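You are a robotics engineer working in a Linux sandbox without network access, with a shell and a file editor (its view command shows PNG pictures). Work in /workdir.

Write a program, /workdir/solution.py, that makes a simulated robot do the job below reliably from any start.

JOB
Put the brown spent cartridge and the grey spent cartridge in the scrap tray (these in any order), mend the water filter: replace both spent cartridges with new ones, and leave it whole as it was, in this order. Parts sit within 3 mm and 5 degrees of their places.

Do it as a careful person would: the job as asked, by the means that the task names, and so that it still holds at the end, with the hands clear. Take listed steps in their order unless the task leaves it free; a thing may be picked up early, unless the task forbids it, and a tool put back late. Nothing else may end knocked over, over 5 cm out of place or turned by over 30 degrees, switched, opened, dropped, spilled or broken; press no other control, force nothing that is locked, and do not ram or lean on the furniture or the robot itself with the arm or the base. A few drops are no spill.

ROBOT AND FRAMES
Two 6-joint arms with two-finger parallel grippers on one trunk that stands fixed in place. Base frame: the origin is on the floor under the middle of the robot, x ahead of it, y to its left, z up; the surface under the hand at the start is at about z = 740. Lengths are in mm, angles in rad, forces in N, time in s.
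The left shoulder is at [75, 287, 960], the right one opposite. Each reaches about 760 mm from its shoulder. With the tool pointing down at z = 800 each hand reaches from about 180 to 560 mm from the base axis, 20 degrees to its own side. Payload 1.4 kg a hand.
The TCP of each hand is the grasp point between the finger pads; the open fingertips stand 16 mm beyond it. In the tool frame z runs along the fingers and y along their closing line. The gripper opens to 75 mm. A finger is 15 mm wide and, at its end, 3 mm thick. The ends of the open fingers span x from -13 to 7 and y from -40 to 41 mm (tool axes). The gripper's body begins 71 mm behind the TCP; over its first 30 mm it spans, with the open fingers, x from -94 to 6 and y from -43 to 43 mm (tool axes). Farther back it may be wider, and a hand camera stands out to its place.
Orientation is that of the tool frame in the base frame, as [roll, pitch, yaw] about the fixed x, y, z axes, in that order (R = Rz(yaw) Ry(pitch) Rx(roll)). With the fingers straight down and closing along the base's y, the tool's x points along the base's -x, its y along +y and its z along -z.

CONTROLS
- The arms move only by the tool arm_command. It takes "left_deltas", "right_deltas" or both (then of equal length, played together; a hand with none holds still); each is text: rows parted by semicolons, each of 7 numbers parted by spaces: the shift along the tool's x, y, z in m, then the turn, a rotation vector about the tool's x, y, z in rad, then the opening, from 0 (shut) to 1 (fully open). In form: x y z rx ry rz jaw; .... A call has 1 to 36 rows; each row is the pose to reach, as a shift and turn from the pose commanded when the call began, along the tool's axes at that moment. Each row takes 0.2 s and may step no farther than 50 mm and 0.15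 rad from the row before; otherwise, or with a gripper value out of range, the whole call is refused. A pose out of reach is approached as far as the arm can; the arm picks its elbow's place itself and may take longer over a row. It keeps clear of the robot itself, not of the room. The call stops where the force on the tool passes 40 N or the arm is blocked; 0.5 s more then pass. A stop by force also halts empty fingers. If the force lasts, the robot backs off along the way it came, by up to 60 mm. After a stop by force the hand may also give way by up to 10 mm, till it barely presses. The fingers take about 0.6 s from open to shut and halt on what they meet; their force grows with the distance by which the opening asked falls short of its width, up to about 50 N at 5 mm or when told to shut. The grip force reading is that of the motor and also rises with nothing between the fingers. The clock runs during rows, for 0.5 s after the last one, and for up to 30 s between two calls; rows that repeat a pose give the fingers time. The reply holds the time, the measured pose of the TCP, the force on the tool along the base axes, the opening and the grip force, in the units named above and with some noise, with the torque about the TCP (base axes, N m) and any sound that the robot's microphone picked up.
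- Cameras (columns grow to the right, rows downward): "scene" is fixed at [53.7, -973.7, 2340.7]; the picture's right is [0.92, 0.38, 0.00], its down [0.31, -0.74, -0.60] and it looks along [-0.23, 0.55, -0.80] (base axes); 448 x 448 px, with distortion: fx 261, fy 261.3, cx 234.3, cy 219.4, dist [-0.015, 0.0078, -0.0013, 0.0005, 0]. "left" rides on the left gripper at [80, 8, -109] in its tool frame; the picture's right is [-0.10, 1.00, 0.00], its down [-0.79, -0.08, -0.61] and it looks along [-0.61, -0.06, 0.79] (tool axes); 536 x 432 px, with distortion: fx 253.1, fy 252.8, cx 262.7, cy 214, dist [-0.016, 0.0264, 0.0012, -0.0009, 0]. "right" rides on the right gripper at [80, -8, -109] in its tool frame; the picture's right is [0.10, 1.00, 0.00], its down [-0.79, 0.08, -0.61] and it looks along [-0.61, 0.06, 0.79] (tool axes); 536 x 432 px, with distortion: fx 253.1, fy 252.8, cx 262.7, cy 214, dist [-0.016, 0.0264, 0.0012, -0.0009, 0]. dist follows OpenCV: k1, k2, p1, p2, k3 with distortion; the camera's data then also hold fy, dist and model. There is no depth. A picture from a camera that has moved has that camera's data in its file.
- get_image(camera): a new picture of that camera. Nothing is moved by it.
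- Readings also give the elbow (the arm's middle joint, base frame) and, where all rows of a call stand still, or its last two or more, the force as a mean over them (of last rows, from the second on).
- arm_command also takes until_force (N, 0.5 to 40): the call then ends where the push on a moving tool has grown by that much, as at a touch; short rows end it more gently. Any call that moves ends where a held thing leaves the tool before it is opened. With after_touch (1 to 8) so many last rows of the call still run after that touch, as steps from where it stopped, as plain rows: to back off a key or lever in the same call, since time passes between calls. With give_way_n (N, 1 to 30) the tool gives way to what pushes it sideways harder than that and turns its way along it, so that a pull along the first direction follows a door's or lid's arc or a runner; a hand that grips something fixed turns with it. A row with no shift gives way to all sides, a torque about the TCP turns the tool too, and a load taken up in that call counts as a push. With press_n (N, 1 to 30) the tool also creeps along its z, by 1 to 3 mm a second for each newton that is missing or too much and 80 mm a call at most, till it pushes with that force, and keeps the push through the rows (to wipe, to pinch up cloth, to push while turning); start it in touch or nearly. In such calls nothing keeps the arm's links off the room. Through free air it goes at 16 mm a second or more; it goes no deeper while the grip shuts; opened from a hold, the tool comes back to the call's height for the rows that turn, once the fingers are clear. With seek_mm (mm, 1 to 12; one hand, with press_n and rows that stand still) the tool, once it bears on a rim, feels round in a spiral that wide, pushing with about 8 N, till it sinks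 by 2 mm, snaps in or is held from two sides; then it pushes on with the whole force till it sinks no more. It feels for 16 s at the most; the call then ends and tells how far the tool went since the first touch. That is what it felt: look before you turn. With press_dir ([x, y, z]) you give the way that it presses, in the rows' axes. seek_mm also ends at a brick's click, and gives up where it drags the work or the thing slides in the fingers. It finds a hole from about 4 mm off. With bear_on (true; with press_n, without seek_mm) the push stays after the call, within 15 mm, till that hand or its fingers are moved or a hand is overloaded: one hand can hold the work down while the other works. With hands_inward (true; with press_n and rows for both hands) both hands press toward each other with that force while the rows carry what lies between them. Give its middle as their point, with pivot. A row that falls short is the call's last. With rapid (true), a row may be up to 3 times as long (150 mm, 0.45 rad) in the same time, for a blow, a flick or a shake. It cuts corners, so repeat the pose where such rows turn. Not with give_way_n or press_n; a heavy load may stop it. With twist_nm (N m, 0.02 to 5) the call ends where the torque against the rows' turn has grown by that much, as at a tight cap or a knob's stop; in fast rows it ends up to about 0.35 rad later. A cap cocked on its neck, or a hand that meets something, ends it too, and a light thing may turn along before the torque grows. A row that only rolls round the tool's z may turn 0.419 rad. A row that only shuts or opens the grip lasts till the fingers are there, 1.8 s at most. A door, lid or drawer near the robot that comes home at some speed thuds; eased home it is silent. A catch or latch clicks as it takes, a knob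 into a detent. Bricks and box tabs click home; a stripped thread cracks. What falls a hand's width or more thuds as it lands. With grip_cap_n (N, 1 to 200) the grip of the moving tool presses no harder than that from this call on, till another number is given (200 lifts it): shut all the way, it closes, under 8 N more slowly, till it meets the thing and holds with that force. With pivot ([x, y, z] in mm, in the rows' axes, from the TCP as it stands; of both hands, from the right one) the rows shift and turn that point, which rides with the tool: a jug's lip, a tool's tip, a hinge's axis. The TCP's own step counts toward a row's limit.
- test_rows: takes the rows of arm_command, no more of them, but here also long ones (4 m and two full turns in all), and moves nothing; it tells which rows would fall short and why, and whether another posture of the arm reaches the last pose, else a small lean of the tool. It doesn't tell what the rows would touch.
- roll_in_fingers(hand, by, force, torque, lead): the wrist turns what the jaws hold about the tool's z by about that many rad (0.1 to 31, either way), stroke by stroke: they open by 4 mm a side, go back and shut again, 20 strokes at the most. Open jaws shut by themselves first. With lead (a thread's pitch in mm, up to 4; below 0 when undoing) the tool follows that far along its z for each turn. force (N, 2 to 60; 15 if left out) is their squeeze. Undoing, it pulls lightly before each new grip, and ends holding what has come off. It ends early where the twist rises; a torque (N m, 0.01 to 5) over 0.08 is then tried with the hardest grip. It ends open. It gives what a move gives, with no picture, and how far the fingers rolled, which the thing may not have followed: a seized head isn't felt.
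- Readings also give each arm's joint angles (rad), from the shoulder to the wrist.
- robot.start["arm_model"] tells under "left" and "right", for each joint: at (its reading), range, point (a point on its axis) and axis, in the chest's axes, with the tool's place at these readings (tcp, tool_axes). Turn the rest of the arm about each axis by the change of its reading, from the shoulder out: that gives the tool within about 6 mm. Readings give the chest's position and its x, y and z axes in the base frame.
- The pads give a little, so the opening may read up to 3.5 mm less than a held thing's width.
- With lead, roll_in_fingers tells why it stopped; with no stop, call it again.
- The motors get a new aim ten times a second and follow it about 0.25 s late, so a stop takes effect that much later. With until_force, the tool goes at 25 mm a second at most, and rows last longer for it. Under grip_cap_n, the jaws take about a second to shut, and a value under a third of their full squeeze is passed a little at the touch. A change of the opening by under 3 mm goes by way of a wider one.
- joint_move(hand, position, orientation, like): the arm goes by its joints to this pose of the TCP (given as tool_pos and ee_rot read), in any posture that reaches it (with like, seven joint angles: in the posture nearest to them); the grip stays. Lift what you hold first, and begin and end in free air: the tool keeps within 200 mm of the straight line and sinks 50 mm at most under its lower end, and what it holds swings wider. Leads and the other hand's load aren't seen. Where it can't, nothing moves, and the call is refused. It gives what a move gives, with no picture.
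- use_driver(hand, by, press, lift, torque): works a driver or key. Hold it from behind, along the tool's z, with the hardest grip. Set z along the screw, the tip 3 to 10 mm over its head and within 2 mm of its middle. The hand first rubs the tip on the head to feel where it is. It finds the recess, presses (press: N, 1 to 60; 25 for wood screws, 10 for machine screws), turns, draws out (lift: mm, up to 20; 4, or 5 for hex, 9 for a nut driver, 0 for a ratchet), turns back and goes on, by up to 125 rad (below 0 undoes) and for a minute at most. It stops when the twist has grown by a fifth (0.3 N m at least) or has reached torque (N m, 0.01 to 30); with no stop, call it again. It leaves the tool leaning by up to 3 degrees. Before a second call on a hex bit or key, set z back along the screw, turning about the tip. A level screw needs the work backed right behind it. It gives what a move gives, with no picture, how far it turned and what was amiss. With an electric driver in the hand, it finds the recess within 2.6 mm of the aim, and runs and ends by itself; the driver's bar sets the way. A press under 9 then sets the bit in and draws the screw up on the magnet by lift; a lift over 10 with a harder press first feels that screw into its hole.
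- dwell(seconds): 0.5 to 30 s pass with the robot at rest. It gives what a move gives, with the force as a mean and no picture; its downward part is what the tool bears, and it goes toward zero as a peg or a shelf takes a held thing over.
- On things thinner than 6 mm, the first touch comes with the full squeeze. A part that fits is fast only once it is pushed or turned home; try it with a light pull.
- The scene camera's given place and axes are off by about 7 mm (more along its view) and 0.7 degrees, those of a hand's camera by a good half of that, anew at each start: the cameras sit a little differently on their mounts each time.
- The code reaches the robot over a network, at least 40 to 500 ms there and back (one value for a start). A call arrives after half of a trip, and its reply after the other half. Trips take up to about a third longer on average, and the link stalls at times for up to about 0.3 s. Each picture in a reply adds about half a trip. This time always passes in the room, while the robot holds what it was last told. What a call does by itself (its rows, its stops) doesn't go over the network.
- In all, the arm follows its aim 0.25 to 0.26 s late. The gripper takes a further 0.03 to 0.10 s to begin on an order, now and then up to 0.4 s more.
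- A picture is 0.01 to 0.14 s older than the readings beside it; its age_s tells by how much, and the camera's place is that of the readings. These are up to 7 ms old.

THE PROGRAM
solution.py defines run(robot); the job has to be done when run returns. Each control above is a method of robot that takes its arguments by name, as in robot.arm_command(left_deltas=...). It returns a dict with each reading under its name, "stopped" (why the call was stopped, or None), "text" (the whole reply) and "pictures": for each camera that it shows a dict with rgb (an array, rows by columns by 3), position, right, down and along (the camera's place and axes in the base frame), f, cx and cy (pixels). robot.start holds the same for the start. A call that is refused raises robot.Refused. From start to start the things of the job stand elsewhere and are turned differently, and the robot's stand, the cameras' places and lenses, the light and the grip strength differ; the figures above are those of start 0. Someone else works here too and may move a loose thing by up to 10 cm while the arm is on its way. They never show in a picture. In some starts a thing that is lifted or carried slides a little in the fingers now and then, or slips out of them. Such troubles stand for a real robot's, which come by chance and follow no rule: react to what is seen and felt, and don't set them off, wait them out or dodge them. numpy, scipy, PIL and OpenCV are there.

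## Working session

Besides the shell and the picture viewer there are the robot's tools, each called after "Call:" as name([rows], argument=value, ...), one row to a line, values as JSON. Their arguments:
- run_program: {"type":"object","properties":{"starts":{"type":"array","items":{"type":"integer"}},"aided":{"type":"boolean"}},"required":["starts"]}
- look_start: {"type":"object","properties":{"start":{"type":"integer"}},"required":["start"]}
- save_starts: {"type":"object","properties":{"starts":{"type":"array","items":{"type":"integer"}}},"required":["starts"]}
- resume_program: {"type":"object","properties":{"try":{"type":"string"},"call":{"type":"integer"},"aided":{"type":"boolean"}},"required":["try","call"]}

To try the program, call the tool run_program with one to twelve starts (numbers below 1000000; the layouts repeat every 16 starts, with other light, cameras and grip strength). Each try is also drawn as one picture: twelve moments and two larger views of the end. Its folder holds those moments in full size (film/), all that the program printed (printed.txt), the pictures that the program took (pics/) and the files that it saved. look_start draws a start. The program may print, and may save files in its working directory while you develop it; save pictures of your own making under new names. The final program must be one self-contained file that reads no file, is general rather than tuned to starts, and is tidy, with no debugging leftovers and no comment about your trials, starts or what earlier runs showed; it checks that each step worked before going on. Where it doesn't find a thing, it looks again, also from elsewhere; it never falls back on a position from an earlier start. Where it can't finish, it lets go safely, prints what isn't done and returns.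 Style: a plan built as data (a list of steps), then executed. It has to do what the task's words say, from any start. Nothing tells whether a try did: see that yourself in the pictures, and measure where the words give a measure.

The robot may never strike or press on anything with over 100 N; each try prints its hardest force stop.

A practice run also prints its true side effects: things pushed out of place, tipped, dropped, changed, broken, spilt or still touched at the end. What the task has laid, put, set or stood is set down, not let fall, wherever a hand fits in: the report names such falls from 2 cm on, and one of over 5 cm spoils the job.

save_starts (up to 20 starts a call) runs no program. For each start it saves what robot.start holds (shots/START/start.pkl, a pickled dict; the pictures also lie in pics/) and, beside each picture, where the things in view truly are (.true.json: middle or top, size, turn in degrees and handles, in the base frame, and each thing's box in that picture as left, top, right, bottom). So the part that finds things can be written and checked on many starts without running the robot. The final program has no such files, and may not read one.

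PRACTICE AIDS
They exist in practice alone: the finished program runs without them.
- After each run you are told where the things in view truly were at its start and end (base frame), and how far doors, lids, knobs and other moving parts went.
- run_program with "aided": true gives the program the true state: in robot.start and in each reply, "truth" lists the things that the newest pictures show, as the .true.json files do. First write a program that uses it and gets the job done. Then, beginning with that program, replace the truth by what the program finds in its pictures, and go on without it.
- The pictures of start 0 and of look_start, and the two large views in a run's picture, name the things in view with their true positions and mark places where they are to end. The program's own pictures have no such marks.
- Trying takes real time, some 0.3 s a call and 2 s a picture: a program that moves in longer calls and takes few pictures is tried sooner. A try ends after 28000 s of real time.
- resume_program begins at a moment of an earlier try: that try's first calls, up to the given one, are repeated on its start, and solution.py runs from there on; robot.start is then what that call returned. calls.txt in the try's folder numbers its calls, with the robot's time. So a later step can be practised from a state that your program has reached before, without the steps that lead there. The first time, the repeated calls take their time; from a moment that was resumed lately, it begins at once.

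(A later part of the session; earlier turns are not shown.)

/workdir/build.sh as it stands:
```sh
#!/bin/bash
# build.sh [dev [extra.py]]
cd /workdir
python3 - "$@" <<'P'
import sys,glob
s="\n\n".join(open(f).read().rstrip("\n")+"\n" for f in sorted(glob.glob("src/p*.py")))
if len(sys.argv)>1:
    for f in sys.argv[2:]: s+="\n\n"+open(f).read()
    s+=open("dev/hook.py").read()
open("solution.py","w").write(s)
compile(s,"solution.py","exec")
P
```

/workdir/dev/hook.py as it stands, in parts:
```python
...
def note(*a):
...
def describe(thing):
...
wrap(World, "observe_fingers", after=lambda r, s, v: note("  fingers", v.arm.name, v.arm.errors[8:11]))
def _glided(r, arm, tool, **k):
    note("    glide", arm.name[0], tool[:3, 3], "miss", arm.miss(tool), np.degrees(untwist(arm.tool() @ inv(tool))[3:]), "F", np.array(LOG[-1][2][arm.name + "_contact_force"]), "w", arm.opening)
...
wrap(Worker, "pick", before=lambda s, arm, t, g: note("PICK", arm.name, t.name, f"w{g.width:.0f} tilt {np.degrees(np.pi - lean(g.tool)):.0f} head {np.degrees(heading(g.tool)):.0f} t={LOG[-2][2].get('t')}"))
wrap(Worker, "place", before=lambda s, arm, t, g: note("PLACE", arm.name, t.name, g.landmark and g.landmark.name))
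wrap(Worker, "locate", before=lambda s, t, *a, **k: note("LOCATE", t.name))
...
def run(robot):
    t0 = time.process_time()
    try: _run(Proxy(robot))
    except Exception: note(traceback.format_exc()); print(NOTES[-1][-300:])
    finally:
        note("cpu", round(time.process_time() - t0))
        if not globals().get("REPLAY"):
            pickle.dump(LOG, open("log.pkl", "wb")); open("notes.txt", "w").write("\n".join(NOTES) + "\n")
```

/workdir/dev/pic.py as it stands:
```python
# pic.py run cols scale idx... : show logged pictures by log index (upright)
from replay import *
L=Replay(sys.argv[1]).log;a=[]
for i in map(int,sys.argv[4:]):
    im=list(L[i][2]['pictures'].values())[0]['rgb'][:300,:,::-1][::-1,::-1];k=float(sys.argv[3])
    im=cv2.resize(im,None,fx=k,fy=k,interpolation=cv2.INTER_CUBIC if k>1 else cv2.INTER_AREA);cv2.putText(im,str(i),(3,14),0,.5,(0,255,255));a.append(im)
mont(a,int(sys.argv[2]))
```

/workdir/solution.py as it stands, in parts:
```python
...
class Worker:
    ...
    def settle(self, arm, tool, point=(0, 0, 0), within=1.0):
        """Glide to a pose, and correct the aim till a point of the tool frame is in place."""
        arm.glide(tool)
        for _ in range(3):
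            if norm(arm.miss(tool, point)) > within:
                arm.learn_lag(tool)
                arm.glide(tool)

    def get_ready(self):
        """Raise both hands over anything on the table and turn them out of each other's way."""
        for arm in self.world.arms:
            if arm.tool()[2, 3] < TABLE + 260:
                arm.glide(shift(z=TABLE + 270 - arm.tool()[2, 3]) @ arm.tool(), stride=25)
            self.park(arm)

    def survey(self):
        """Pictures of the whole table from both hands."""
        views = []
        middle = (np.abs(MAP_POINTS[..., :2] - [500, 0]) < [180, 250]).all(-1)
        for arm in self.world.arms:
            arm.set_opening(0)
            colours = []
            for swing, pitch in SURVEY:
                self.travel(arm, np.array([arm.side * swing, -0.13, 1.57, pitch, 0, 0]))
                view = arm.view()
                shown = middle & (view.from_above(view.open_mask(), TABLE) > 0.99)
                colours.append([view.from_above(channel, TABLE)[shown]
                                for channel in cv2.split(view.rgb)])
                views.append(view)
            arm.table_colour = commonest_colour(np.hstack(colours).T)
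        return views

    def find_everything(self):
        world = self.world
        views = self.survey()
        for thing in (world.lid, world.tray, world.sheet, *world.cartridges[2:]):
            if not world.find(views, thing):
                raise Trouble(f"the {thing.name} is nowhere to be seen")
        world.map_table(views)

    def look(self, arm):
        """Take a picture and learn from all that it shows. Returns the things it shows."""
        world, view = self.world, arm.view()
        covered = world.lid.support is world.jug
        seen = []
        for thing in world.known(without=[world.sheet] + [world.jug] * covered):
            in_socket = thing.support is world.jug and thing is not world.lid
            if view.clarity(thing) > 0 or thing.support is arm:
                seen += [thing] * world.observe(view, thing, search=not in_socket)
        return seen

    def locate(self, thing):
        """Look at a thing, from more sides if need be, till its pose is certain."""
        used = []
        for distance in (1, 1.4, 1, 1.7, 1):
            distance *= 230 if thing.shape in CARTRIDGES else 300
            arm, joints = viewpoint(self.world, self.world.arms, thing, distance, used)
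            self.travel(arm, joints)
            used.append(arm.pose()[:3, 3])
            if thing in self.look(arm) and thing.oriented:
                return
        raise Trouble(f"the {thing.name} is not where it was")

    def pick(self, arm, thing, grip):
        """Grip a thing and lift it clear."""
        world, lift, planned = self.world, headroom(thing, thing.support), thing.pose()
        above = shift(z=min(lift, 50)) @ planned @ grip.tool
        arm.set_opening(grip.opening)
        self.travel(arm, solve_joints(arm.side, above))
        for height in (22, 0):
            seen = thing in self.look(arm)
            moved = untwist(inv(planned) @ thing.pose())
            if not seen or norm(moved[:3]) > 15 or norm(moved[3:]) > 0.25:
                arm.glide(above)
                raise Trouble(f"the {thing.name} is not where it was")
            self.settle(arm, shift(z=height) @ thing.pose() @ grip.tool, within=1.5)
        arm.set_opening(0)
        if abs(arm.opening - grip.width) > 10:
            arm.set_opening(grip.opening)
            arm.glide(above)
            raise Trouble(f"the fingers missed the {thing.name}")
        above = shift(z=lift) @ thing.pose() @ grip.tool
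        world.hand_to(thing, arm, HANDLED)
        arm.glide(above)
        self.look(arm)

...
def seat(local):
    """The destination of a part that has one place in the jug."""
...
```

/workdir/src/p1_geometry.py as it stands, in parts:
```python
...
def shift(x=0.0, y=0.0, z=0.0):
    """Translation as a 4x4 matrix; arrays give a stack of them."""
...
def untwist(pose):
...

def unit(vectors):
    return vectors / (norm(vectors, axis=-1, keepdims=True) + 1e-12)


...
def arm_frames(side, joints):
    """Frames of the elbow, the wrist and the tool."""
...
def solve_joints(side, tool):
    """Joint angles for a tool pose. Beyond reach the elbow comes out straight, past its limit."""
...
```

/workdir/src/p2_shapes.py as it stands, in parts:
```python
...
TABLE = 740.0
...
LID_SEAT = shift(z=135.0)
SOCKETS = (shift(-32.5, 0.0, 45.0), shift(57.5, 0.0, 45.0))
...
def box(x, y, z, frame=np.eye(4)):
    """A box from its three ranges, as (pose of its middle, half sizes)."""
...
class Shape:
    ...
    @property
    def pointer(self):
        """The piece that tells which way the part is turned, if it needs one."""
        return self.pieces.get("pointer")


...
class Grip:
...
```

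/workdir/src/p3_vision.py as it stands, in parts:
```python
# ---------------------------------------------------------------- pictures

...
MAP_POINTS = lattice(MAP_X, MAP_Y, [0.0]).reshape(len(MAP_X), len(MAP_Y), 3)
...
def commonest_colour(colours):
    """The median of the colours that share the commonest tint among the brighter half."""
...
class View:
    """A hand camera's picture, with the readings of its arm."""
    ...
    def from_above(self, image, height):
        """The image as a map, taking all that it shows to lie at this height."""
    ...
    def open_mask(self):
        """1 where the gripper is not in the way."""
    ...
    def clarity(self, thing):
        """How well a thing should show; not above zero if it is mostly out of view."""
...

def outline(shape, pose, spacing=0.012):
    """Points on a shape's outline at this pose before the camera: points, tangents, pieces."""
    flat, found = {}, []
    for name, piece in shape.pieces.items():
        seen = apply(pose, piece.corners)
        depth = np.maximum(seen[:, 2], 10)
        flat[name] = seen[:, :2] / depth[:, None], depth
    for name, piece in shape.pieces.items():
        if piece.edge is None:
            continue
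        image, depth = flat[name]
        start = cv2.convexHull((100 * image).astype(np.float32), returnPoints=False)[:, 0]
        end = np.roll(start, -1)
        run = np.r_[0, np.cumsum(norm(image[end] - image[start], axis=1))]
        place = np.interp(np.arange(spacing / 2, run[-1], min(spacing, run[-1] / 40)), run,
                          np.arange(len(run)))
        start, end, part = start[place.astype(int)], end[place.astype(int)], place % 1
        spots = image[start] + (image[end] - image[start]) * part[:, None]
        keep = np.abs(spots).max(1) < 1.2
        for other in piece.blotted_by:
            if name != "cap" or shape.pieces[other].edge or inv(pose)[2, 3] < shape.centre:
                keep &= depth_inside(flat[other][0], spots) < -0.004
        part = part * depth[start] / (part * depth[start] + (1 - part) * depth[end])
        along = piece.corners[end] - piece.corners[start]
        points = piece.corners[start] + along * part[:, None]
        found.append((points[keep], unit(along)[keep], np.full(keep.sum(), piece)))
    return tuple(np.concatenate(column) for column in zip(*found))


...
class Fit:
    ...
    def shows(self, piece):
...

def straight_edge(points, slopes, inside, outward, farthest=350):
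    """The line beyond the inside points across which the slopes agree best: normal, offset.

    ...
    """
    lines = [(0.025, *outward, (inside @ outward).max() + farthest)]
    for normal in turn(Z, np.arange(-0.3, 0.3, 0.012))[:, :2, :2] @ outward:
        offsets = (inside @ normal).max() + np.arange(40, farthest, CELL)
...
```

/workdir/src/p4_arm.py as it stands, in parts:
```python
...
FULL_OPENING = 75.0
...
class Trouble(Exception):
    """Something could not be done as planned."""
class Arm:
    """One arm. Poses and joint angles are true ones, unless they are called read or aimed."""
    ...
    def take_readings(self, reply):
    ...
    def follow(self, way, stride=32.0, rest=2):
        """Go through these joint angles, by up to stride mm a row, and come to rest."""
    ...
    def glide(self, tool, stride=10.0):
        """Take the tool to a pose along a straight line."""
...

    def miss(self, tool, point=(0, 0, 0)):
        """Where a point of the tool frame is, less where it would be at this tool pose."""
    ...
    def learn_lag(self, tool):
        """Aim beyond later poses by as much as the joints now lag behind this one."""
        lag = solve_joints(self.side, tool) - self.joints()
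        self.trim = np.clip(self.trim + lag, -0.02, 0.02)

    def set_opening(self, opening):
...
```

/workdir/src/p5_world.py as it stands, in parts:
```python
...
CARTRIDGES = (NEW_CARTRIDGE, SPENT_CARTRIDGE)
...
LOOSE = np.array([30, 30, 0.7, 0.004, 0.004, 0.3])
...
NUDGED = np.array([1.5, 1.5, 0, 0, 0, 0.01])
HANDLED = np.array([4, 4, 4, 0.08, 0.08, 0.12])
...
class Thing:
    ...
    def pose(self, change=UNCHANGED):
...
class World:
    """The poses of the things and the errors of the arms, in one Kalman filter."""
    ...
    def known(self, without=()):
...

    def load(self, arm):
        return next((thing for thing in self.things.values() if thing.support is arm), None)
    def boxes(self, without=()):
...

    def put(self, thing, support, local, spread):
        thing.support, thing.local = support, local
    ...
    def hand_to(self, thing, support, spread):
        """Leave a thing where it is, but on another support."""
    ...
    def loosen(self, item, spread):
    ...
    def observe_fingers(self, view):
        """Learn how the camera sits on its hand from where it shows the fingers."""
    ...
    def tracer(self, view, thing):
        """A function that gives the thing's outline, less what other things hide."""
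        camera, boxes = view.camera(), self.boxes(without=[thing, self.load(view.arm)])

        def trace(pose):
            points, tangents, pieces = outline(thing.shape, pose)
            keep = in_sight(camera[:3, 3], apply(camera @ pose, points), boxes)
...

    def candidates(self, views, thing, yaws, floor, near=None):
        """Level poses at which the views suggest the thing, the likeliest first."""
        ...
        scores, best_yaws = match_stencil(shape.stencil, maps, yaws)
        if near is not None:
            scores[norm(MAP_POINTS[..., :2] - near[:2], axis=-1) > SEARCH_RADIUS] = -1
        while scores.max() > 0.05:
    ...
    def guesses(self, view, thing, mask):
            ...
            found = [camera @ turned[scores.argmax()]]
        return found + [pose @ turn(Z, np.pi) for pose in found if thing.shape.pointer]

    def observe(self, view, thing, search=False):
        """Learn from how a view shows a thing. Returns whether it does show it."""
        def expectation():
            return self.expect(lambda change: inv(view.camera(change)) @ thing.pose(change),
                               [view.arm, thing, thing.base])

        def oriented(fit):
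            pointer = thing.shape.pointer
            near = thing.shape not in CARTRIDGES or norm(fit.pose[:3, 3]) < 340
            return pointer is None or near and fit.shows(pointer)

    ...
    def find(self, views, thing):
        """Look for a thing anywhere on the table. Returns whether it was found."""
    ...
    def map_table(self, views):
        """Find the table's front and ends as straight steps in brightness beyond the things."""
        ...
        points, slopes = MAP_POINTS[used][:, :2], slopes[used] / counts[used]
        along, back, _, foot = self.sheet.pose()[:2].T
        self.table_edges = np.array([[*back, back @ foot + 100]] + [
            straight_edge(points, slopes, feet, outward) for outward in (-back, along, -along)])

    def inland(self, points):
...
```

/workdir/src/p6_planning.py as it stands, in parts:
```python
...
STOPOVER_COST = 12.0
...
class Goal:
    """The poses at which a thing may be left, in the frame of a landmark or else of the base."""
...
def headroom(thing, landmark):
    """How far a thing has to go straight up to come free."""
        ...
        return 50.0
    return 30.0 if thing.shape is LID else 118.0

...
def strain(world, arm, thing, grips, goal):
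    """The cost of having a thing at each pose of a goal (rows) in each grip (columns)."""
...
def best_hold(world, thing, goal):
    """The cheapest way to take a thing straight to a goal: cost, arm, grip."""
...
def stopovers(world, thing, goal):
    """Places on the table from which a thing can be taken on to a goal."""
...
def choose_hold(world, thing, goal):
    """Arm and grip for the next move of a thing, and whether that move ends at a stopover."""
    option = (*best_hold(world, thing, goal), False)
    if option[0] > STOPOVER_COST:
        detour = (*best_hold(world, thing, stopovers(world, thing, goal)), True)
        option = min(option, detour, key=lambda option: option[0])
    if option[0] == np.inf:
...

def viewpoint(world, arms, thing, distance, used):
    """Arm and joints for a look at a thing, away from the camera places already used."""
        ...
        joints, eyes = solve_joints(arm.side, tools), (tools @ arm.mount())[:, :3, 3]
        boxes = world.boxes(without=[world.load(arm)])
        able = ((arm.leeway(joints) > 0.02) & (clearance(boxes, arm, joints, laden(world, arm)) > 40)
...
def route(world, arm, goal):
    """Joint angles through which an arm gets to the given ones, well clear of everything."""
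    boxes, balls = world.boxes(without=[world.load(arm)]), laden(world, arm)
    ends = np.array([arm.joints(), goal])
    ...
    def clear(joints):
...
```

View /workdir/dev/m.png

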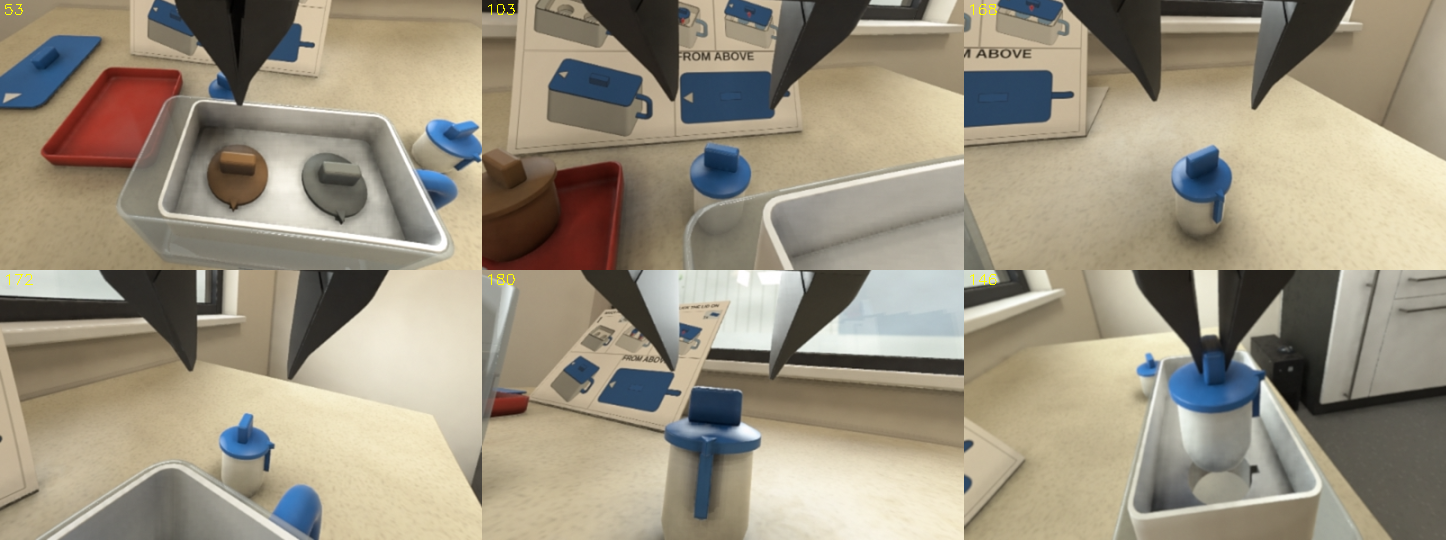

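```bash
cd /workdir; python3 - <<'E'
def sub(p,*pairs):
    s=open(p).read()
    for a,b in pairs:
        assert a in s,(p,a); s=s.replace(a,b)
    open(p,'w').write(s)
sub('src/p2_shapes.py',('''    def pointer(self):
        """The piece that tells which way the part is turned, if it needs one."""
        return self.pieces.get("pointer")''','''    def marks(self):
        """The pieces that tell which way the part is turned."""
        return [piece for name, piece in self.pieces.items() if name in ("pointer", "rib")]'''))
sub('src/p3_vision.py',('def outline(shape, pose, spacing=0.012):\n    """Points on a shape\'s outline at this pose before the camera: points, tangents, pieces."""','def outline(pieces, pose, spacing=0.012):\n    """Points, their tangents and their pieces on the outline that a camera sees at this pose."""'),
 ('for name, piece in shape.pieces.items():','for name, piece in pieces.items():'),
 ('''        for other in piece.blotted_by:
            if name != "cap" or shape.pieces[other].edge or inv(pose)[2, 3] < shape.centre:
''','''        below = inv(pose)[2, 3] < piece.corners[:, 2].min()
        for other in set(piece.blotted_by) & set(pieces):
            if pieces[other].edge or below or name == "rib" and inv(pose)[1, 3] > -25:
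'''),
 ('''def straight_edge(points, slopes, inside, outward, farthest=350):''','''def straight_edge(points, slopes, inside, outward, play, farthest=350):'''),
 ('np.arange(-0.3, 0.3, 0.012)','np.arange(-play, play, 0.012)'))
sub('src/p5_world.py',('''        def trace(pose):
            points, tangents, pieces = outline(thing.shape, pose)''','''        shown = {name: piece for name, piece in thing.shape.pieces.items()
                 if thing.support is not self.jug or name not in ("body", "rib")}

        def trace(pose):
            points, tangents, pieces = outline(shown, pose)'''),
 ('self.load(view.arm)])\n\n        shown','self.load(view.arm)])\n        shown'),
 ('if thing.shape.pointer]','if thing.shape.marks]'),
 ('''            pointer = thing.shape.pointer
''',''),('return pointer is None or near and fit.shows(pointer)','return not thing.shape.marks or near and any(map(fit.shows, thing.shape.marks))'),
 ('[view.arm, thing, thing.base])','[view.arm, thing, thing.support or thing])'),
 ('''        along, back, _, foot = self.sheet.pose()[:2].T
        self.table_edges = np.array([[*back, back @ foot + 100]] + [
            straight_edge(points, slopes, feet, outward) for outward in (-back, along, -along)])
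''','''        _, back, _, foot = self.sheet.pose()[:2].T
        front = x, y, _ = straight_edge(points, slopes, feet, -back, 0.3)
        ends = [straight_edge(points, slopes, feet, np.array(end), 0.03)
                for end in ((y, -x), (-y, x))]
        self.table_edges = np.array([front, *ends, (*back, back @ foot + 100)])
'''),
 ('''    def put(self''','''    def obstacles(self, arm):
        """All that is in an arm's way: the things that it doesn't hold, and the other arm."""
        other = self.other(arm)
        _, wrist, tool = arm_frames(other.side, other.joints())
        return self.boxes(without=[self.load(arm)]) + [
            box((-270, 50), (-45, 45), (-45, 45), wrist), box((-50, 10), (-50, 50), (-70, 16), tool),
            box((-97, 112), (-55, 55), (-220, -70), tool)]

    def put(self'''),
 ('''    def load(self''','''    def other(self, arm):
        return self.arms[1 - self.arms.index(arm)]

    def load(self'''))
sub('src/p6_planning.py',('boxes = world.boxes(without=[world.load(arm)])','boxes = world.obstacles(arm)'),
 ('boxes, balls = world.boxes(without=[world.load(arm)]), laden','boxes, balls = world.obstacles(arm), laden'),
 ('''    """Arm and grip for the next move of a thing, and whether that move ends at a stopover."""
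    option = (*best_hold(world, thing, goal), False)
    if option[0] > STOPOVER_COST:
        detour = (*best_hold(world, thing, stopovers(world, thing, goal)), True)
''','''    """Arm and grip with which to take a thing to a goal, or else to a stopover."""
    option = best_hold(world, thing, goal)
    if option[0] > STOPOVER_COST:
        detour = best_hold(world, thing, stopovers(world, thing, goal))
'''),
 ('''def viewpoint(''','''def choose_place(world, arm, thing, goal):
    """The best pose of a goal for a thing as it now sits in the hand; None if none will do."""
    grip = Grip(inv(thing.pose()) @ arm.tool(), arm.opening, 0)
    costs = strain(world, arm, thing, [grip], goal)[:, 0]
    return goal.local[costs.argmin()] if np.isfinite(costs).any() else None


def viewpoint('''),('else 118.0','else 120.0'))
sub('src/p4_arm.py',('self.trim + lag,','self.trim + 0.7 * lag,'),('by as much as the joints now lag','by most of what the joints now lag'),
 ('''    def miss(''','''    def rise(self, height):
        """Go straight up from where the tool is."""
        self.trim = np.zeros(6)
        self.glide(shift(z=height) @ self.tool())

    def miss('''))
E
cat > src/p7_skills.py <<'E'
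# ---------------------------------------------------------------- what the robot can do

PARKED = np.array([0.8, -0.3, 1.7, 1.3, 0, 0])
# Swing and wrist pitch of the left arm as it looks over the table; the right one mirrors it.
SURVEY = ((0.35, 1.44), (-0.3, 1.44), (-0.95, 1.44), (-0.7, 1.25), (0.0, 1.25))
ERROR_DRIFT = np.repeat([0.0007, 0], [6, 8])


class Worker:
    def __init__(self, robot):
        self.world = World(robot)
        self.parked = set()
        self.just_seen = []
        for arm in self.world.arms:
            self.world.observe_fingers(View(arm, robot.start["pictures"][arm.name]))

    # Moving

    def park(self, arm):
        if arm not in self.parked:
            arm.trim = np.zeros(6)
            arm.follow(route(self.world, arm, PARKED * [arm.side, 1, 1, 1, 1, 1]), rest=0)
            self.parked.add(arm)

    def travel(self, arm, joints):
        """Take an arm to these joint angles; the other one makes room unless it is busy."""
        other = self.world.other(arm)
        if self.world.load(other) is None:
            self.park(other)
        self.parked.discard(arm)
        arm.trim = np.zeros(6)
        arm.follow(route(self.world, arm, joints))
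        self.world.loosen(arm, ERROR_DRIFT)

    def settle(self, arm, tool, point=(0, 0, 0), within=1.5):
        """Glide to a pose, and correct the aim till a point of the tool frame is in place."""
        arm.glide(tool)
        for _ in range(4):
            if norm(arm.miss(tool, point) * [1, 1, 0.6]) > within:
                arm.learn_lag(tool)
                arm.glide(tool)

    def get_ready(self):
        """Raise both hands over anything on the table and turn them out of each other's way."""
        for arm in self.world.arms:
            if arm.tool()[2, 3] < TABLE + 250:
                arm.rise(TABLE + 270 - arm.tool()[2, 3])
            self.park(arm)

    # Looking

    def survey(self):
        """Pictures of the whole table from both hands."""
        views = []
        middle = (np.abs(MAP_POINTS[..., :2] - [500, 0]) < [180, 250]).all(-1)
        for arm in self.world.arms:
            arm.set_opening(0)
            colours = []
            for swing, pitch in SURVEY:
                self.travel(arm, np.array([arm.side * swing, -0.13, 1.57, pitch, 0, 0]))
                view = arm.view()
                shown = middle & (view.from_above(view.open_mask(), TABLE) > 0.99)
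                colours.append([view.from_above(channel, TABLE)[shown]
                                for channel in cv2.split(view.rgb)])
                views.append(view)
            arm.table_colour = commonest_colour(np.hstack(colours).T)
        return views

    def find_everything(self):
        world = self.world
        views = self.survey()
        for thing in (world.lid, world.tray, world.sheet, *world.cartridges[2:]):
            if not world.find(views, thing):
                raise Trouble(f"the {thing.name} is nowhere to be seen")
        world.map_table(views)

    def look(self, arm):
        """Take a picture and learn from all that it shows. Returns the things it shows."""
        world, view = self.world, arm.view()
        inside = [thing for thing in world.cartridges if thing.support is world.jug]
        covered = [world.jug, *inside] if world.lid.support is world.jug else []
        self.just_seen = [thing for thing in world.known(without=[world.sheet, *covered])
                          if (thing.support is arm or view.clarity(thing) > 0)
                          and world.observe(view, thing, search=thing not in inside)]
        return self.just_seen

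    def locate(self, thing, arms=None, distance=None):
        """Look at a thing, from more sides if need be, till its pose is certain."""
        used = []
        distance = distance or (230 if thing.shape in CARTRIDGES else 300)
        for scale in (1, 1, 1.4, 1, 1.7, 1):
            arm, joints = viewpoint(self.world, arms or self.world.arms, thing, scale * distance,
                                    used)
            self.travel(arm, joints)
            used.append(arm.pose()[:3, 3])
            if thing in self.look(arm) and thing.oriented:
                return
        raise Trouble(f"the {thing.name} is not where it was")

    # Handling

    def pick(self, arm, thing, grip):
        """Grip a thing and lift it clear."""
        world, lift, planned = self.world, headroom(thing, thing.support), thing.pose()
        arm.set_opening(grip.opening)
        self.travel(arm, solve_joints(arm.side, shift(z=min(lift, 50)) @ planned @ grip.tool))
        for height in (24, 0):
            seen = thing in self.look(arm)
            if not (seen or height == 0) or not near(thing.pose(), planned, 15, 0.25):
                raise Trouble(f"the {thing.name} is not where it was")
            self.settle(arm, shift(z=height) @ thing.pose() @ grip.tool)
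        arm.set_opening(0)
        if abs(arm.opening - grip.width) > 10:
            self.let_go(arm, grip.opening)
            raise Trouble(f"the fingers missed the {thing.name}")
        world.loosen(thing.base, NUDGED)
        world.hand_to(thing, arm, HANDLED)
        arm.rise(lift)
        self.check_hold(arm, thing)

    def check_hold(self, arm, thing):
        """See how the thing now sits in the fingers. Returns all that the picture shows."""
        self.world.loosen(thing, HANDLED / 2)
        if thing not in self.look(arm) or arm.opening < 5:
            raise Trouble(f"the {thing.name} is not in the hand as it should be")
        return self.just_seen

    def let_go(self, arm, opening):
        arm.set_opening(min(opening, FULL_OPENING))
        arm.rise(45)

    def place(self, arm, thing, landmark, local):
        """Set the held thing down at a pose in the landmark's frame and let go."""
        world, lift = self.world, headroom(thing, landmark)

        def target():
            return local if landmark is None else landmark.pose() @ local

        def aim(height):
            return shift(z=height) @ target() @ inv(thing.pose()) @ arm.tool()

        planned = target()
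        self.travel(arm, solve_joints(arm.side, aim(lift)))
        seen = self.check_hold(arm, thing)
        if landmark is not None and landmark not in seen:
            self.locate(landmark, [world.other(arm)], 420)
        if not near(target(), planned, 12, 0.1):
            return
        foot = (inv(arm.tool()) @ thing.pose())[:3, 3]
        if landmark is not world.jug:
            self.settle(arm, aim(12), foot, within=2.5)
            arm.glide(aim(-4), stride=5)
            world.put(thing, None, target(), LOOSE / [8, 8, 1, 1, 1, 3])
        elif thing is world.lid:
            self.settle(arm, aim(14), foot, within=1)
            self.look(world.other(arm))
            for h in (8, 4, 0, -4, -10, -16, -24, -32):
                arm.glide(aim(h), stride=4)
                world.other(arm).view()
                note(describe(thing))
            arm.glide(aim(-1))
            world.hand_to(thing, world.jug, HANDLED)
        else:
            self.settle(arm, aim(80), foot, within=2.5)
            self.check_hold(arm, thing)
            self.settle(arm, aim(63), foot, within=1.2)
            for h in (28, -8):
                arm.glide(aim(h), stride=5)
            arm.glide(aim(-1))
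            world.hand_to(thing, world.jug, HANDLED)
        self.let_go(arm, arm.opening + 30)
        self.look(arm)

    def bring(self, thing, spots, done):
        """Move a thing to one of spots(world, thing), till done(world, thing) is seen to hold."""
        world = self.world
        for _ in range(8):
            try:
                if not isinstance(thing.support, Arm):
                    if not (thing in self.just_seen and thing.oriented):
                        self.locate(thing)
                    if done(world, thing):
                        return
                    arm, grip = choose_hold(world, thing, spots(world, thing))
                    self.pick(arm, thing, grip)
                arm, goal = thing.support, spots(world, thing)
                local = choose_place(world, arm, thing, goal)
                if local is None:
                    goal = stopovers(world, thing, goal)
                    local = choose_place(world, arm, thing, goal)
                self.place(arm, thing, goal.landmark, local)
            except Trouble as trouble:
                print(trouble)
                if "stopped" in str(trouble) or "hand as" in str(trouble):
                    for a in world.arms: a.view()
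                    raise
        raise Trouble("gave up")
E
cat >> src/p1_geometry.py <<'E'
E
python3 - <<'E'
p='/workdir/src/p1_geometry.py';s=open(p).read()
s=s.replace('''def unit(''','''def near(pose, other, distance, angle):
    difference = untwist(inv(other) @ pose)
    return norm(difference[:3]) <= distance and norm(difference[3:]) <= angle


def unit(''')
open(p,'w').write(s)
p='/workdir/src/p5_world.py';s=open(p).read()
s=s.replace("near = thing.shape not in","close = thing.shape not in").replace("or near and any","or close and any").replace("near=None","around=None").replace("if near is not None","if around is not None").replace("- near[:2]","- around[:2]")
open(p,'w').write(s)
E
cat > src/p8_plan.py <<'E'
# ---------------------------------------------------------------- the job

@dataclass
class Step:
    text: str
    thing: str
    spots: callable     # (world, thing) -> the Goal
    done: callable      # (world, thing) -> whether the thing is as the step wants it


def on_table(world, thing):
    return thing.support is None


def in_tray(world, thing):
    x, y, z = (inv(world.tray.pose()) @ thing.pose() @ [0, 0, 40, 1])[:3]
    return abs(x) < 50 and abs(y) < 70 and z < 55


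def seating(text, name, seat):
    """The step that puts a part at its own place in the jug."""
    def spots(world, thing):
        return Goal(world.jug, seat[None], np.zeros(1))

    def done(world, thing):
        seen = shift(z=thing.shape.centre)
        return thing.support is world.jug and near(thing.local @ seen, seat @ seen, 2.5, 0.07)

    return Step(text, name, spots, done)


def build_plan():
    return [
        Step("take the lid off", "lid", table_spots, on_table),
        Step("scrap the front spent cartridge", "front spent cartridge", tray_spots, in_tray),
        Step("scrap the rear spent cartridge", "rear spent cartridge", tray_spots, in_tray),
        seating("seat a new cartridge in the front socket", "first new cartridge", SOCKETS[0]),
        seating("seat a new cartridge in the rear socket", "second new cartridge", SOCKETS[1]),
        seating("click the lid on", "lid", LID_SEAT),
    ]


def run(robot):
    worker = Worker(robot)
    worker.get_ready()
    worker.find_everything()
    for step in build_plan():
        worker.bring(worker.world.things[step.thing], step.spots, step.done)
    for arm in worker.world.arms:
        worker.park(arm)
E
sed -i 's/lambda s, arm, t, g: note("PLACE", arm.name, t.name, g.landmark and g.landmark.name)/lambda s, arm, t, g, *a: note("PLACE", arm.name, t.name, g and g.name)/' dev/hook.py
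cat > n.sh <<'E'
#!/bin/bash
# n.sh run from to [grep pattern]
awk -v a=$2 -v b=$3 '{i=substr($1,2)+0; if(i>=a&&i<=b)print}' /workdir/runs/$1/notes.txt | sed 's/  */ /g; s/\[ /[/g; s/ \]/]/g' | grep -E "${4:-.}" | cut -c1-170
E
chmod +x n.sh; ./build.sh dev
```

```text
(no output)
```

Call:
run_program(starts=[21,16,17], aided=true)

```text
start 21: the program ran to its end; ended at 485 s after 322 calls; force stops 0; side effects: wf lid is still touched; picture: runs/013_start21/film.png
truly, at the start (base frame, mm): spent cartridge middle [414.0, -17.0, 828.0], turned -49.0 degrees; scrap tray top [378.0, 223.0, 744.0], turned -45.0 degrees; spent cartridge middle [473.0, -84.0, 828.0], turned -49.0 degrees; filter jug middle [453.0, -57.0, 811.0], turned -49.0 degrees; new cartridge middle [512.0, 116.0, 783.0], turned 103.0 degrees; new cartridge middle [673.0, -160.0, 783.0], turned -29.0 degrees; jug lid middle [437.0, -39.0, 894.0], turned -49.0 degrees; scrap tray middle [378.0, 223.0, 755.0], turned -45.0 degrees; leaflet middle [657.0, 284.0, 873.0], turned -52.0 degrees
truly, at the end (base frame, mm): spent cartridge middle [346.0, 191.0, 787.0], turned -29.0 degrees; filter jug middle [454.0, -58.0, 811.0], turned -49.0 degrees; jug lid middle [433.0, -35.0, 914.0], turned -48.0 degrees; scrap tray middle [378.0, 223.0, 755.0], turned -45.0 degrees; leaflet middle [657.0, 284.0, 873.0], turned -52.0 degrees
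no camera can get a look at the jug
no camera can get a look at the jug
no camera can get a look at the jug
no camera can get a look at the jug
no camera can get a look at the jug
^^^^^^^^^^^^^^
  File "solution.py", line 1507, in run
    worker.bring(worker.world.things[step.thing], step.spots, step.done)
    ~~~~~~~~~~~~^^^^^^^^^^^^^^^^^^^^^^^^^^^^^^^^^^^^^^^^^^^^^^^^^^^^^^^^
  File "solution.py", line 1457, in bring
    raise Trouble("gave up")
<run_path>.Trouble: gave up

start 16: the program ran to its end; ended at 336 s after 203 calls; force stops 0; side effects: wf lid is still touched; picture: runs/013_start16/film.png
truly, at the start (base frame, mm): scrap tray top [308.0, 294.0, 744.0], turned -45.0 degrees; filter jug middle [438.0, -61.0, 811.0], turned -69.0 degrees; new cartridge middle [732.0, -81.0, 783.0], turned -53.0 degrees; new cartridge middle [617.0, 26.0, 783.0], turned -83.0 degrees; jug lid middle [430.0, -38.0, 894.0], turned -69.0 degrees; scrap tray middle [308.0, 294.0, 755.0], turned -45.0 degrees; leaflet middle [655.0, 307.0, 873.0], turned -53.0 degrees
truly, at the end (base frame, mm): scrap tray top [308.0, 294.0, 744.0], turned -45.0 degrees; spent cartridge middle [273.0, 265.0, 787.0], turned -30.0 degrees; filter jug middle [439.0, -61.0, 811.0], turned -69.0 degrees; new cartridge middle [448.0, -93.0, 828.0], turned -69.0 degrees; new cartridge middle [416.0, -9.0, 828.0], turned -70.0 degrees; jug lid middle [431.0, -44.0, 920.0], turned -69.0 degrees; scrap tray middle [308.0, 294.0, 755.0], turned -45.0 degrees; leaflet middle [655.0, 307.0, 873.0], turned -53.0 degrees
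no camera can get a look at the jug
no camera can get a look at the jug
no camera can get a look at the jug
no camera can get a look at the jug
no camera can get a look at the jug
no camera can get a look at the jug
no camera can get a look at the jug
no camera can get a look at the jug
^^^^^^^^^^^^^^
  File "solution.py", line 1507, in run
    worker.bring(worker.world.things[step.thing], step.spots, step.done)
    ~~~~~~~~~~~~^^^^^^^^^^^^^^^^^^^^^^^^^^^^^^^^^^^^^^^^^^^^^^^^^^^^^^^^
  File "solution.py", line 1457, in bring
    raise Trouble("gave up")
<run_path>.Trouble: gave up

start 17: the program ran to its end; ended at 140 s after 80 calls; force stops 0; side effects: none; picture: runs/013_start17/film.png
truly, at the start (base frame, mm): spent cartridge middle [451.0, 85.0, 828.0], turned -131.0 degrees; scrap tray top [718.0, 46.0, 744.0], turned -135.0 degrees; spent cartridge middle [393.0, 17.0, 828.0], turned -131.0 degrees; filter jug middle [416.0, 40.0, 811.0], turned -131.0 degrees; new cartridge middle [482.0, -89.0, 783.0], turned -77.0 degrees; new cartridge middle [446.0, -238.0, 783.0], turned 112.0 degrees; jug lid middle [432.0, 59.0, 894.0], turned -131.0 degrees
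truly, at the end (base frame, mm): spent cartridge middle [451.0, 85.0, 828.0], turned -131.0 degrees; spent cartridge middle [392.0, 17.0, 828.0], turned -131.0 degrees; filter jug middle [416.0, 40.0, 811.0], turned -131.0 degrees; new cartridge middle [482.0, -89.0, 783.0], turned -77.0 degrees; new cartridge middle [446.0, -238.0, 783.0], turned 112.0 degrees; jug lid middle [268.0, -325.0, 758.0], turned 90.0 degrees; scrap tray middle [718.0, 46.0, 755.0], turned -135.0 degrees
the front spent cartridge is not where it was
the front spent cartridge is not where it was
the front spent cartridge is not where it was
the front spent cartridge is not where it was
the front spent cartridge is not where it was
the front spent cartridge is not where it was
the front spent cartridge is not where it was
the front spent cartridge is not where it was
^^^^^^^^^^^^^^
  File "solution.py", line 1507, in run
    worker.bring(worker.world.things[step.thing], step.spots, step.done)
    ~~~~~~~~~~~~^^^^^^^^^^^^^^^^^^^^^^^^^^^^^^^^^^^^^^^^^^^^^^^^^^^^^^^^
  File "solution.py", line 1457, in bring
    raise Trouble("gave up")
<run_path>.Trouble: gave up
```

```bash
cd /workdir; ./n.sh 013_start17 48 60 'front|PICK|jug|TROU'; ./n.sh 013_start21 0 400 'PICK|PLACE|TROU|HEARD'; cd dev; python3 pic.py 013_start17 2 1.2 $(grep 'see . .*front' ../runs/013_start17/notes.txt | tail -2 | sed 's/\[\([0-9]*\)\].*/\1/')
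```

```text
[49] see l 308/331 d338 x4 o1 jug [420.1 39.2 812.3] -130.6 lean 0.2 | err [4.1 -0.8 1.3] 0.4 tilt 0
[49] see l 66/75 d283 x1 o1 front spent [455. 84.3 829.2] -130.6 lean 0.2 | err [4. -0.7 1.2] 0.4 tilt 0
[49] PICK left front spent cartridge w32 tilt 60 head -90 t=86.8
[52] see l 409/520 d223 x2 o1 jug [419.7 39.3 812.1] -130.7 lean 0.3 | err [3.7 -0.7 1.1] 0.3 tilt 0
[52] see l NO front spent [454.6 84.6 829.] -130.6 lean 0.2 | err [3.6 -0.4 1.] 0.4 tilt 0
[52] TROUBLE the front spent cartridge is not where it was
[52] LOCATE front spent cartridge
[54] see l 439/465 d331 x3 o1 jug [419.8 39.1 812.1] -130.7 lean 0.3 | err [3.8 -0.9 1.1] 0.3 tilt 0
[54] see l 59/61 d286 x0 o1 front spent [455.3 85.5 828.9] -130.5 lean 0.2 | err [4.3 0.5 0.9] 0.5 tilt 0
[54] PICK left front spent cartridge w32 tilt 60 head -90 t=95.9
[56] see l 426/529 d221 x1 o1 jug [420.5 40.2 812.] -130.5 lean 0.3 | err [4.5 0.2 1.] 0.5 tilt 0
[56] see l NO front spent [455.2 85.6 828.9] -130.5 lean 0.2 | err [4.2 0.6 0.9] 0.5 tilt 0
[56] TROUBLE the front spent cartridge is not where it was
[56] LOCATE front spent cartridge
[58] see l 444/470 d330 x2 o1 jug [420.5 40.1 812.] -130.5 lean 0.3 | err [4.5 0.1 1.] 0.5 tilt 0
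[58] see l 58/61 d286 x0 o1 front spent [455.2 85.6 828.9] -130.4 lean 0.1 | err [4.2 0.6 0.9] 0.6 tilt 0
[58] PICK left front spent cartridge w32 tilt 60 head -90 t=102.8
[60] see l 426/530 d221 x1 o1 jug [420.5 40.3 812.] -130.5 lean 0.3 | err [4.5 0.3 1.] 0.5 tilt 0
[60] see l NO front spent [455.2 85.7 828.9] -130.4 lean 0.1 | err [4.2 0.7 0.9] 0.6 tilt 0
[60] TROUBLE the front spent cartridge is not where it was
[60] LOCATE front spent cartridge
[27] PICK left lid w18 tilt 30 head 180 t=44.8
[39] HEARD pop STOPPED None
[40] PLACE left lid None
[53] PICK left front spent cartridge w12 tilt 30 head 180 t=96.7
[64] PLACE left front spent cartridge tray
[74] PICK right rear spent cartridge w32 tilt 30 head -90 t=142.5
[84] PLACE right rear spent cartridge tray
[94] PICK left first new cartridge w32 tilt 10 head 90 t=172.8
[106] PLACE left first new cartridge None
[113] PICK left first new cartridge w12 tilt 30 head 180 t=213.4
[122] PLACE left first new cartridge jug
[146] PICK right second new cartridge w32 tilt 60 head -90 t=270.3
[156] PLACE right second new cartridge jug
[180] PICK left lid w18 tilt 30 head 180 t=321.9
[190] PLACE left lid jug
[220] PICK left lid w18 tilt 30 head 180 t=370.5
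[231] PLACE left lid jug
[260] PICK left lid w18 tilt 30 head 180 t=415.7
[270] PLACE left lid jug
[300] PICK left lid w18 tilt 30 head 180 t=460.7
[312] PLACE left lid jug
[314] TROUBLE no camera can get a look at the jug
[314] PLACE left lid jug
[316] TROUBLE no camera can get a look at the jug
[316] PLACE left lid jug
[318] TROUBLE no camera can get a look at the jug
[318] PLACE left lid jug
[320] TROUBLE no camera can get a look at the jug
[320] PLACE left lid jug
[322] TROUBLE no camera can get a look at the jug
[322] TROUBLE gave up
```

View /workdir/dev/m.png

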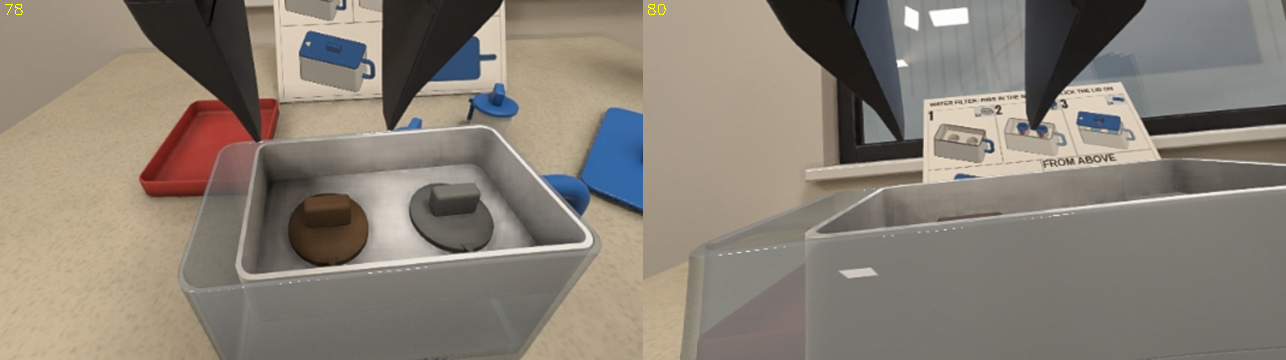

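```bash
cd /workdir; ./n.sh 013_start21 190 220 'glide|lid| jug|HEARD'; cd dev;  python3 pic.py 013_start21 2 1.2 192 220
```

```text
[190] see l 218/233 d150 x0 o1 lid [325.7 444. 804.9] 44.8 lean 1.2 | err [11.7 -5. -0.1] -1.2 tilt 1
[190] PLACE left lid jug
[192] see l NO jug [453.7 -66.6 810.8] -49.8 lean 0.5 | err [0.7 -9.6 -0.2] -0.8 tilt 0
[192] see l 203/205 d150 x0 o1 lid [440. -45.8 923.] -49.7 lean 1.5 | err [2. -7.8 1.] -1.7 tilt 1
[192] LOCATE jug
[194] see r 89/144 d423 x0 o1 jug [453.7 -66.6 810.8] -49.8 lean 0.5 | err [0.7 -9.6 -0.2] -0.8 tilt 0
[194] see r NO lid [440. -45.8 923.] -49.7 lean 1.5 | err [2. -7.8 1.] -1.7 tilt 1
[195] glide l [437.6 -47.5 919.5] miss [0.2 1.6 -3.2] [0.5 1. 0.1] F [1.9 -1.8 -0.5] w 17.1
[196] glide l [437.6 -47.5 919.5] miss [-0.1 1.4 -4.3] [0.6 0.5 0.2] F [3.2 -1.6 0.1] w 17.1
[197] glide l [437.6 -47.5 919.5] miss [-1.2 1. -3.1] [0.2 0. -0.1] F [3.1 -3. -0.3] w 17.1
[198] glide l [437.6 -47.5 919.5] miss [-1.2 1.2 -2.7] [0.3 0. -0.1] F [-0.3 -0.9 -2.3] w 17.1
[199] glide l [437.6 -47.5 919.5] miss [0.2 -0.5 2.3] [-0.2 -0.2 -0.1] F [-1.7 0.7 -1.5] w 17.1
[200] see r NO jug [453.7 -66.4 810.7] -49.8 lean 0.5 | err [0.7 -9.4 -0.3] -0.8 tilt 0
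[200] see r NO lid [438.9 -48.1 909.7] -50.0 lean 0.4 | err [1.9 -9.1 1.7] -1.0 tilt 1
[201] glide l [437.6 -47.4 913.5] miss [0.1 -0.5 5.5] [-0.2 -0.3 -0.1] F [0.8 -1.1 -0.7] w 17.1
[202] lid [438.9 -48.1 906.9] -49.9 lean 0.3 | err [1.9 -9.1 1.9] -0.9 tilt 1
[203] glide l [437.6 -47.4 909.5] miss [-0.9 0. 5.1] [-0.1 -0.1 -0.2] F [3.3 -2.2 1.2] w 17.1
[204] lid [437.8 -47.6 902.4] -50.0 lean 0.5 | err [1.8 -9.6 1.4] -1.0 tilt 1
[205] glide l [437.6 -47.4 905.5] miss [-1. -0.3 9.] [-0.1 -0.1 -0.2] F [3.3 -2.9 2.4] w 17.1
[206] lid [437.7 -47.9 902.3] -50.0 lean 0.5 | err [1.7 -9.9 1.3] -1.0 tilt 1
[207] glide l [437.6 -47.4 901.5] miss [-0.6 0.1 12.6] [-0.4 -0.1 -0.2] F [3.5 -2.5 3.6] w 17.1
[208] lid [438.1 -47.6 902.] -50.0 lean 0.6 | err [2.1 -9.6 1.] -1.0 tilt 1
[209] glide l [437.6 -47.4 895.5] miss [-0.9 -0.1 16.9] [-0.9 -0.5 -0.] F [1.6 -0.9 4.4] w 17.1
[210] lid [437.9 -47.8 900.3] -49.8 lean 0.9 | err [1.9 -8.8 1.3] -0.8 tilt 1
[211] glide l [437.6 -47.4 889.5] miss [-0.4 -1.1 21.5] [-1.2 -0.9 -0.] F [6.4 -4.4 7.6] w 17.1
[212] lid [438.5 -48.9 898.9] -49.8 lean 1.3 | err [2.5 -9.9 0.9] -0.8 tilt 2
[213] glide l [437.6 -47.4 881.5] miss [-0.3 -1.2 28.4] [-1.4 -1.1 -0.] F [2.9 -1.3 8.7] w 17.1
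[214] lid [438.6 -49. 897.8] -49.8 lean 1.5 | err [1.6 -10. -0.2] -0.8 tilt 2
[215] glide l [437.6 -47.4 873.5] miss [0.4 -1.6 33.3] [-1.9 -1.4 0.] F [-1.4 2.3 9.] w 17.1
[216] lid [439.4 -49.6 894.7] -49.8 lean 2.1 | err [2.4 -9.6 -0.3] -0.8 tilt 1
[217] glide l [437.6 -47.4 904.5] miss [0. -0.8 7.7] [-0.8 -0.4 0.1] F [-1.4 1.8 -1.4] w 17.1
[219] glide l [438.9 -49.9 959.1] miss [0.3 -0. -5.] [0. 0. 0.] F [-1.1 1. -1.] w 47.5
[220] see l 162/164 d174 x1 o1 lid [437.8 -46.5 898.5] -50.1 lean 2.2 | err [0.8 -7.5 0.5] -1.1 tilt 2
[220] PICK left lid w18 tilt 30 head 180 t=370.5
```

View /workdir/dev/m.png

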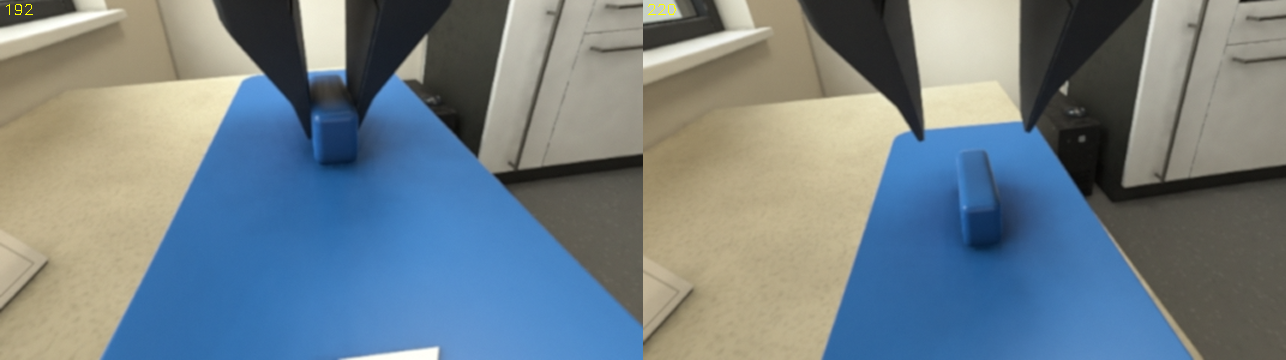

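```bash
cd /workdir; sed -n '198,202p' runs/013_start21/calls.txt | cut -c1-100
cat > dev/x_lid.py <<'E'
def bare(robot, name):
    robot.start = dict(robot.dwell(seconds=0.5)); robot.start["pictures"] = robot.get_image(camera=name)["pictures"]
    arm = Arm(robot, name, np.arange(14)); arm.errors[:] = 0
    return arm
def tell(robot, arm, tag, r=None):
    t = robot.get_image(camera=arm.name)["truth"]
    print(tag, arm.read_tool[:3, 3], r and (r.get("heard"), r[arm.name + "_contact_force"]), [(x["centre"], x["yaw"], x["tilt"]) for x in t if "centre" in x and ("lid" in x["name"] or "jug" in x["name"])])
def run(robot):
    arm = bare(robot, "left"); T = arm.tool()
    arm.glide(shift(z=-12) @ T, 4); tell(robot, arm, "down")
    down = list(map(float, -arm.aimed_tool[2, :3]))
    r = robot.arm_command(left_deltas="0 0 0 0 0 0 0;" * 2 + "0 0 0 0 0 0 0", press_n=20, seek_mm=4, press_dir=down)
    arm.take_readings(r); tell(robot, arm, "seek", r)
    print([l for l in r["text"].split("\n") if not l.startswith(("left_", "right_", "chest")) and "allow" not in l])
E
./build.sh dev dev/x_lid.py
```

```text
198 349.9 s arm_command
199 351.2 s arm_command
200 351.3 s get_image
201 353.3 s arm_command
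202 353.4 s get_image
```

Call:
resume_program(try="013_start21", call=199, aided=true)

```text
start 21: the program ran to its end; ended at 354 s after 3 calls; force stops 0; side effects: wf lid is still touched; picture: runs/014_start21/film.png
truly, at the start (base frame, mm): spent cartridge middle [414.0, -17.0, 828.0], turned -49.0 degrees; scrap tray top [378.0, 223.0, 744.0], turned -45.0 degrees; spent cartridge middle [473.0, -84.0, 828.0], turned -49.0 degrees; filter jug middle [453.0, -57.0, 811.0], turned -49.0 degrees; new cartridge middle [512.0, 116.0, 783.0], turned 103.0 degrees; new cartridge middle [673.0, -160.0, 783.0], turned -29.0 degrees; jug lid middle [437.0, -39.0, 894.0], turned -49.0 degrees; scrap tray middle [378.0, 223.0, 755.0], turned -45.0 degrees; leaflet middle [657.0, 284.0, 873.0], turned -52.0 degrees
truly, at the end (base frame, mm): spent cartridge middle [405.0, 258.0, 787.0], turned -104.0 degrees; scrap tray top [378.0, 223.0, 744.0], turned -45.0 degrees; spent cartridge middle [346.0, 191.0, 787.0], turned -29.0 degrees; filter jug middle [453.0, -57.0, 811.0], turned -49.0 degrees; new cartridge middle [414.0, -17.0, 828.0], turned -48.0 degrees; new cartridge middle [474.0, -84.0, 828.0], turned -48.0 degrees; jug lid middle [437.0, -39.0, 902.0], turned -49.0 degrees; scrap tray middle [378.0, 223.0, 755.0], turned -45.0 degrees; leaflet middle [657.0, 284.0, 873.0], turned -52.0 degrees
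e "solution.py", line 1521, in run
    arm.glide(shift(z=-12) @ T, 4); tell(robot, arm, "down")
    ~~~~~~~~~^^^^^^^^^^^^^^^^^^^^^
  File "solution.py", line 1567, in g
    if after: after(r, *a, **k)
              ~~~~~^^^^^^^^^^^^
TypeError: _glided() takes 3 positional arguments but 4 were given
```

```bash
cd /workdir; sed -i 's/def _glided(r, arm, tool, \*\*k)/def _glided(r, arm, tool, *a, **k)/; s/print(NOTES\[-1\]\[-300:\])/print(NOTES[-1].strip().split("\\n")[-1])/' dev/hook.py; ./build.sh dev dev/x_lid.py
```

```text
(no output)
```

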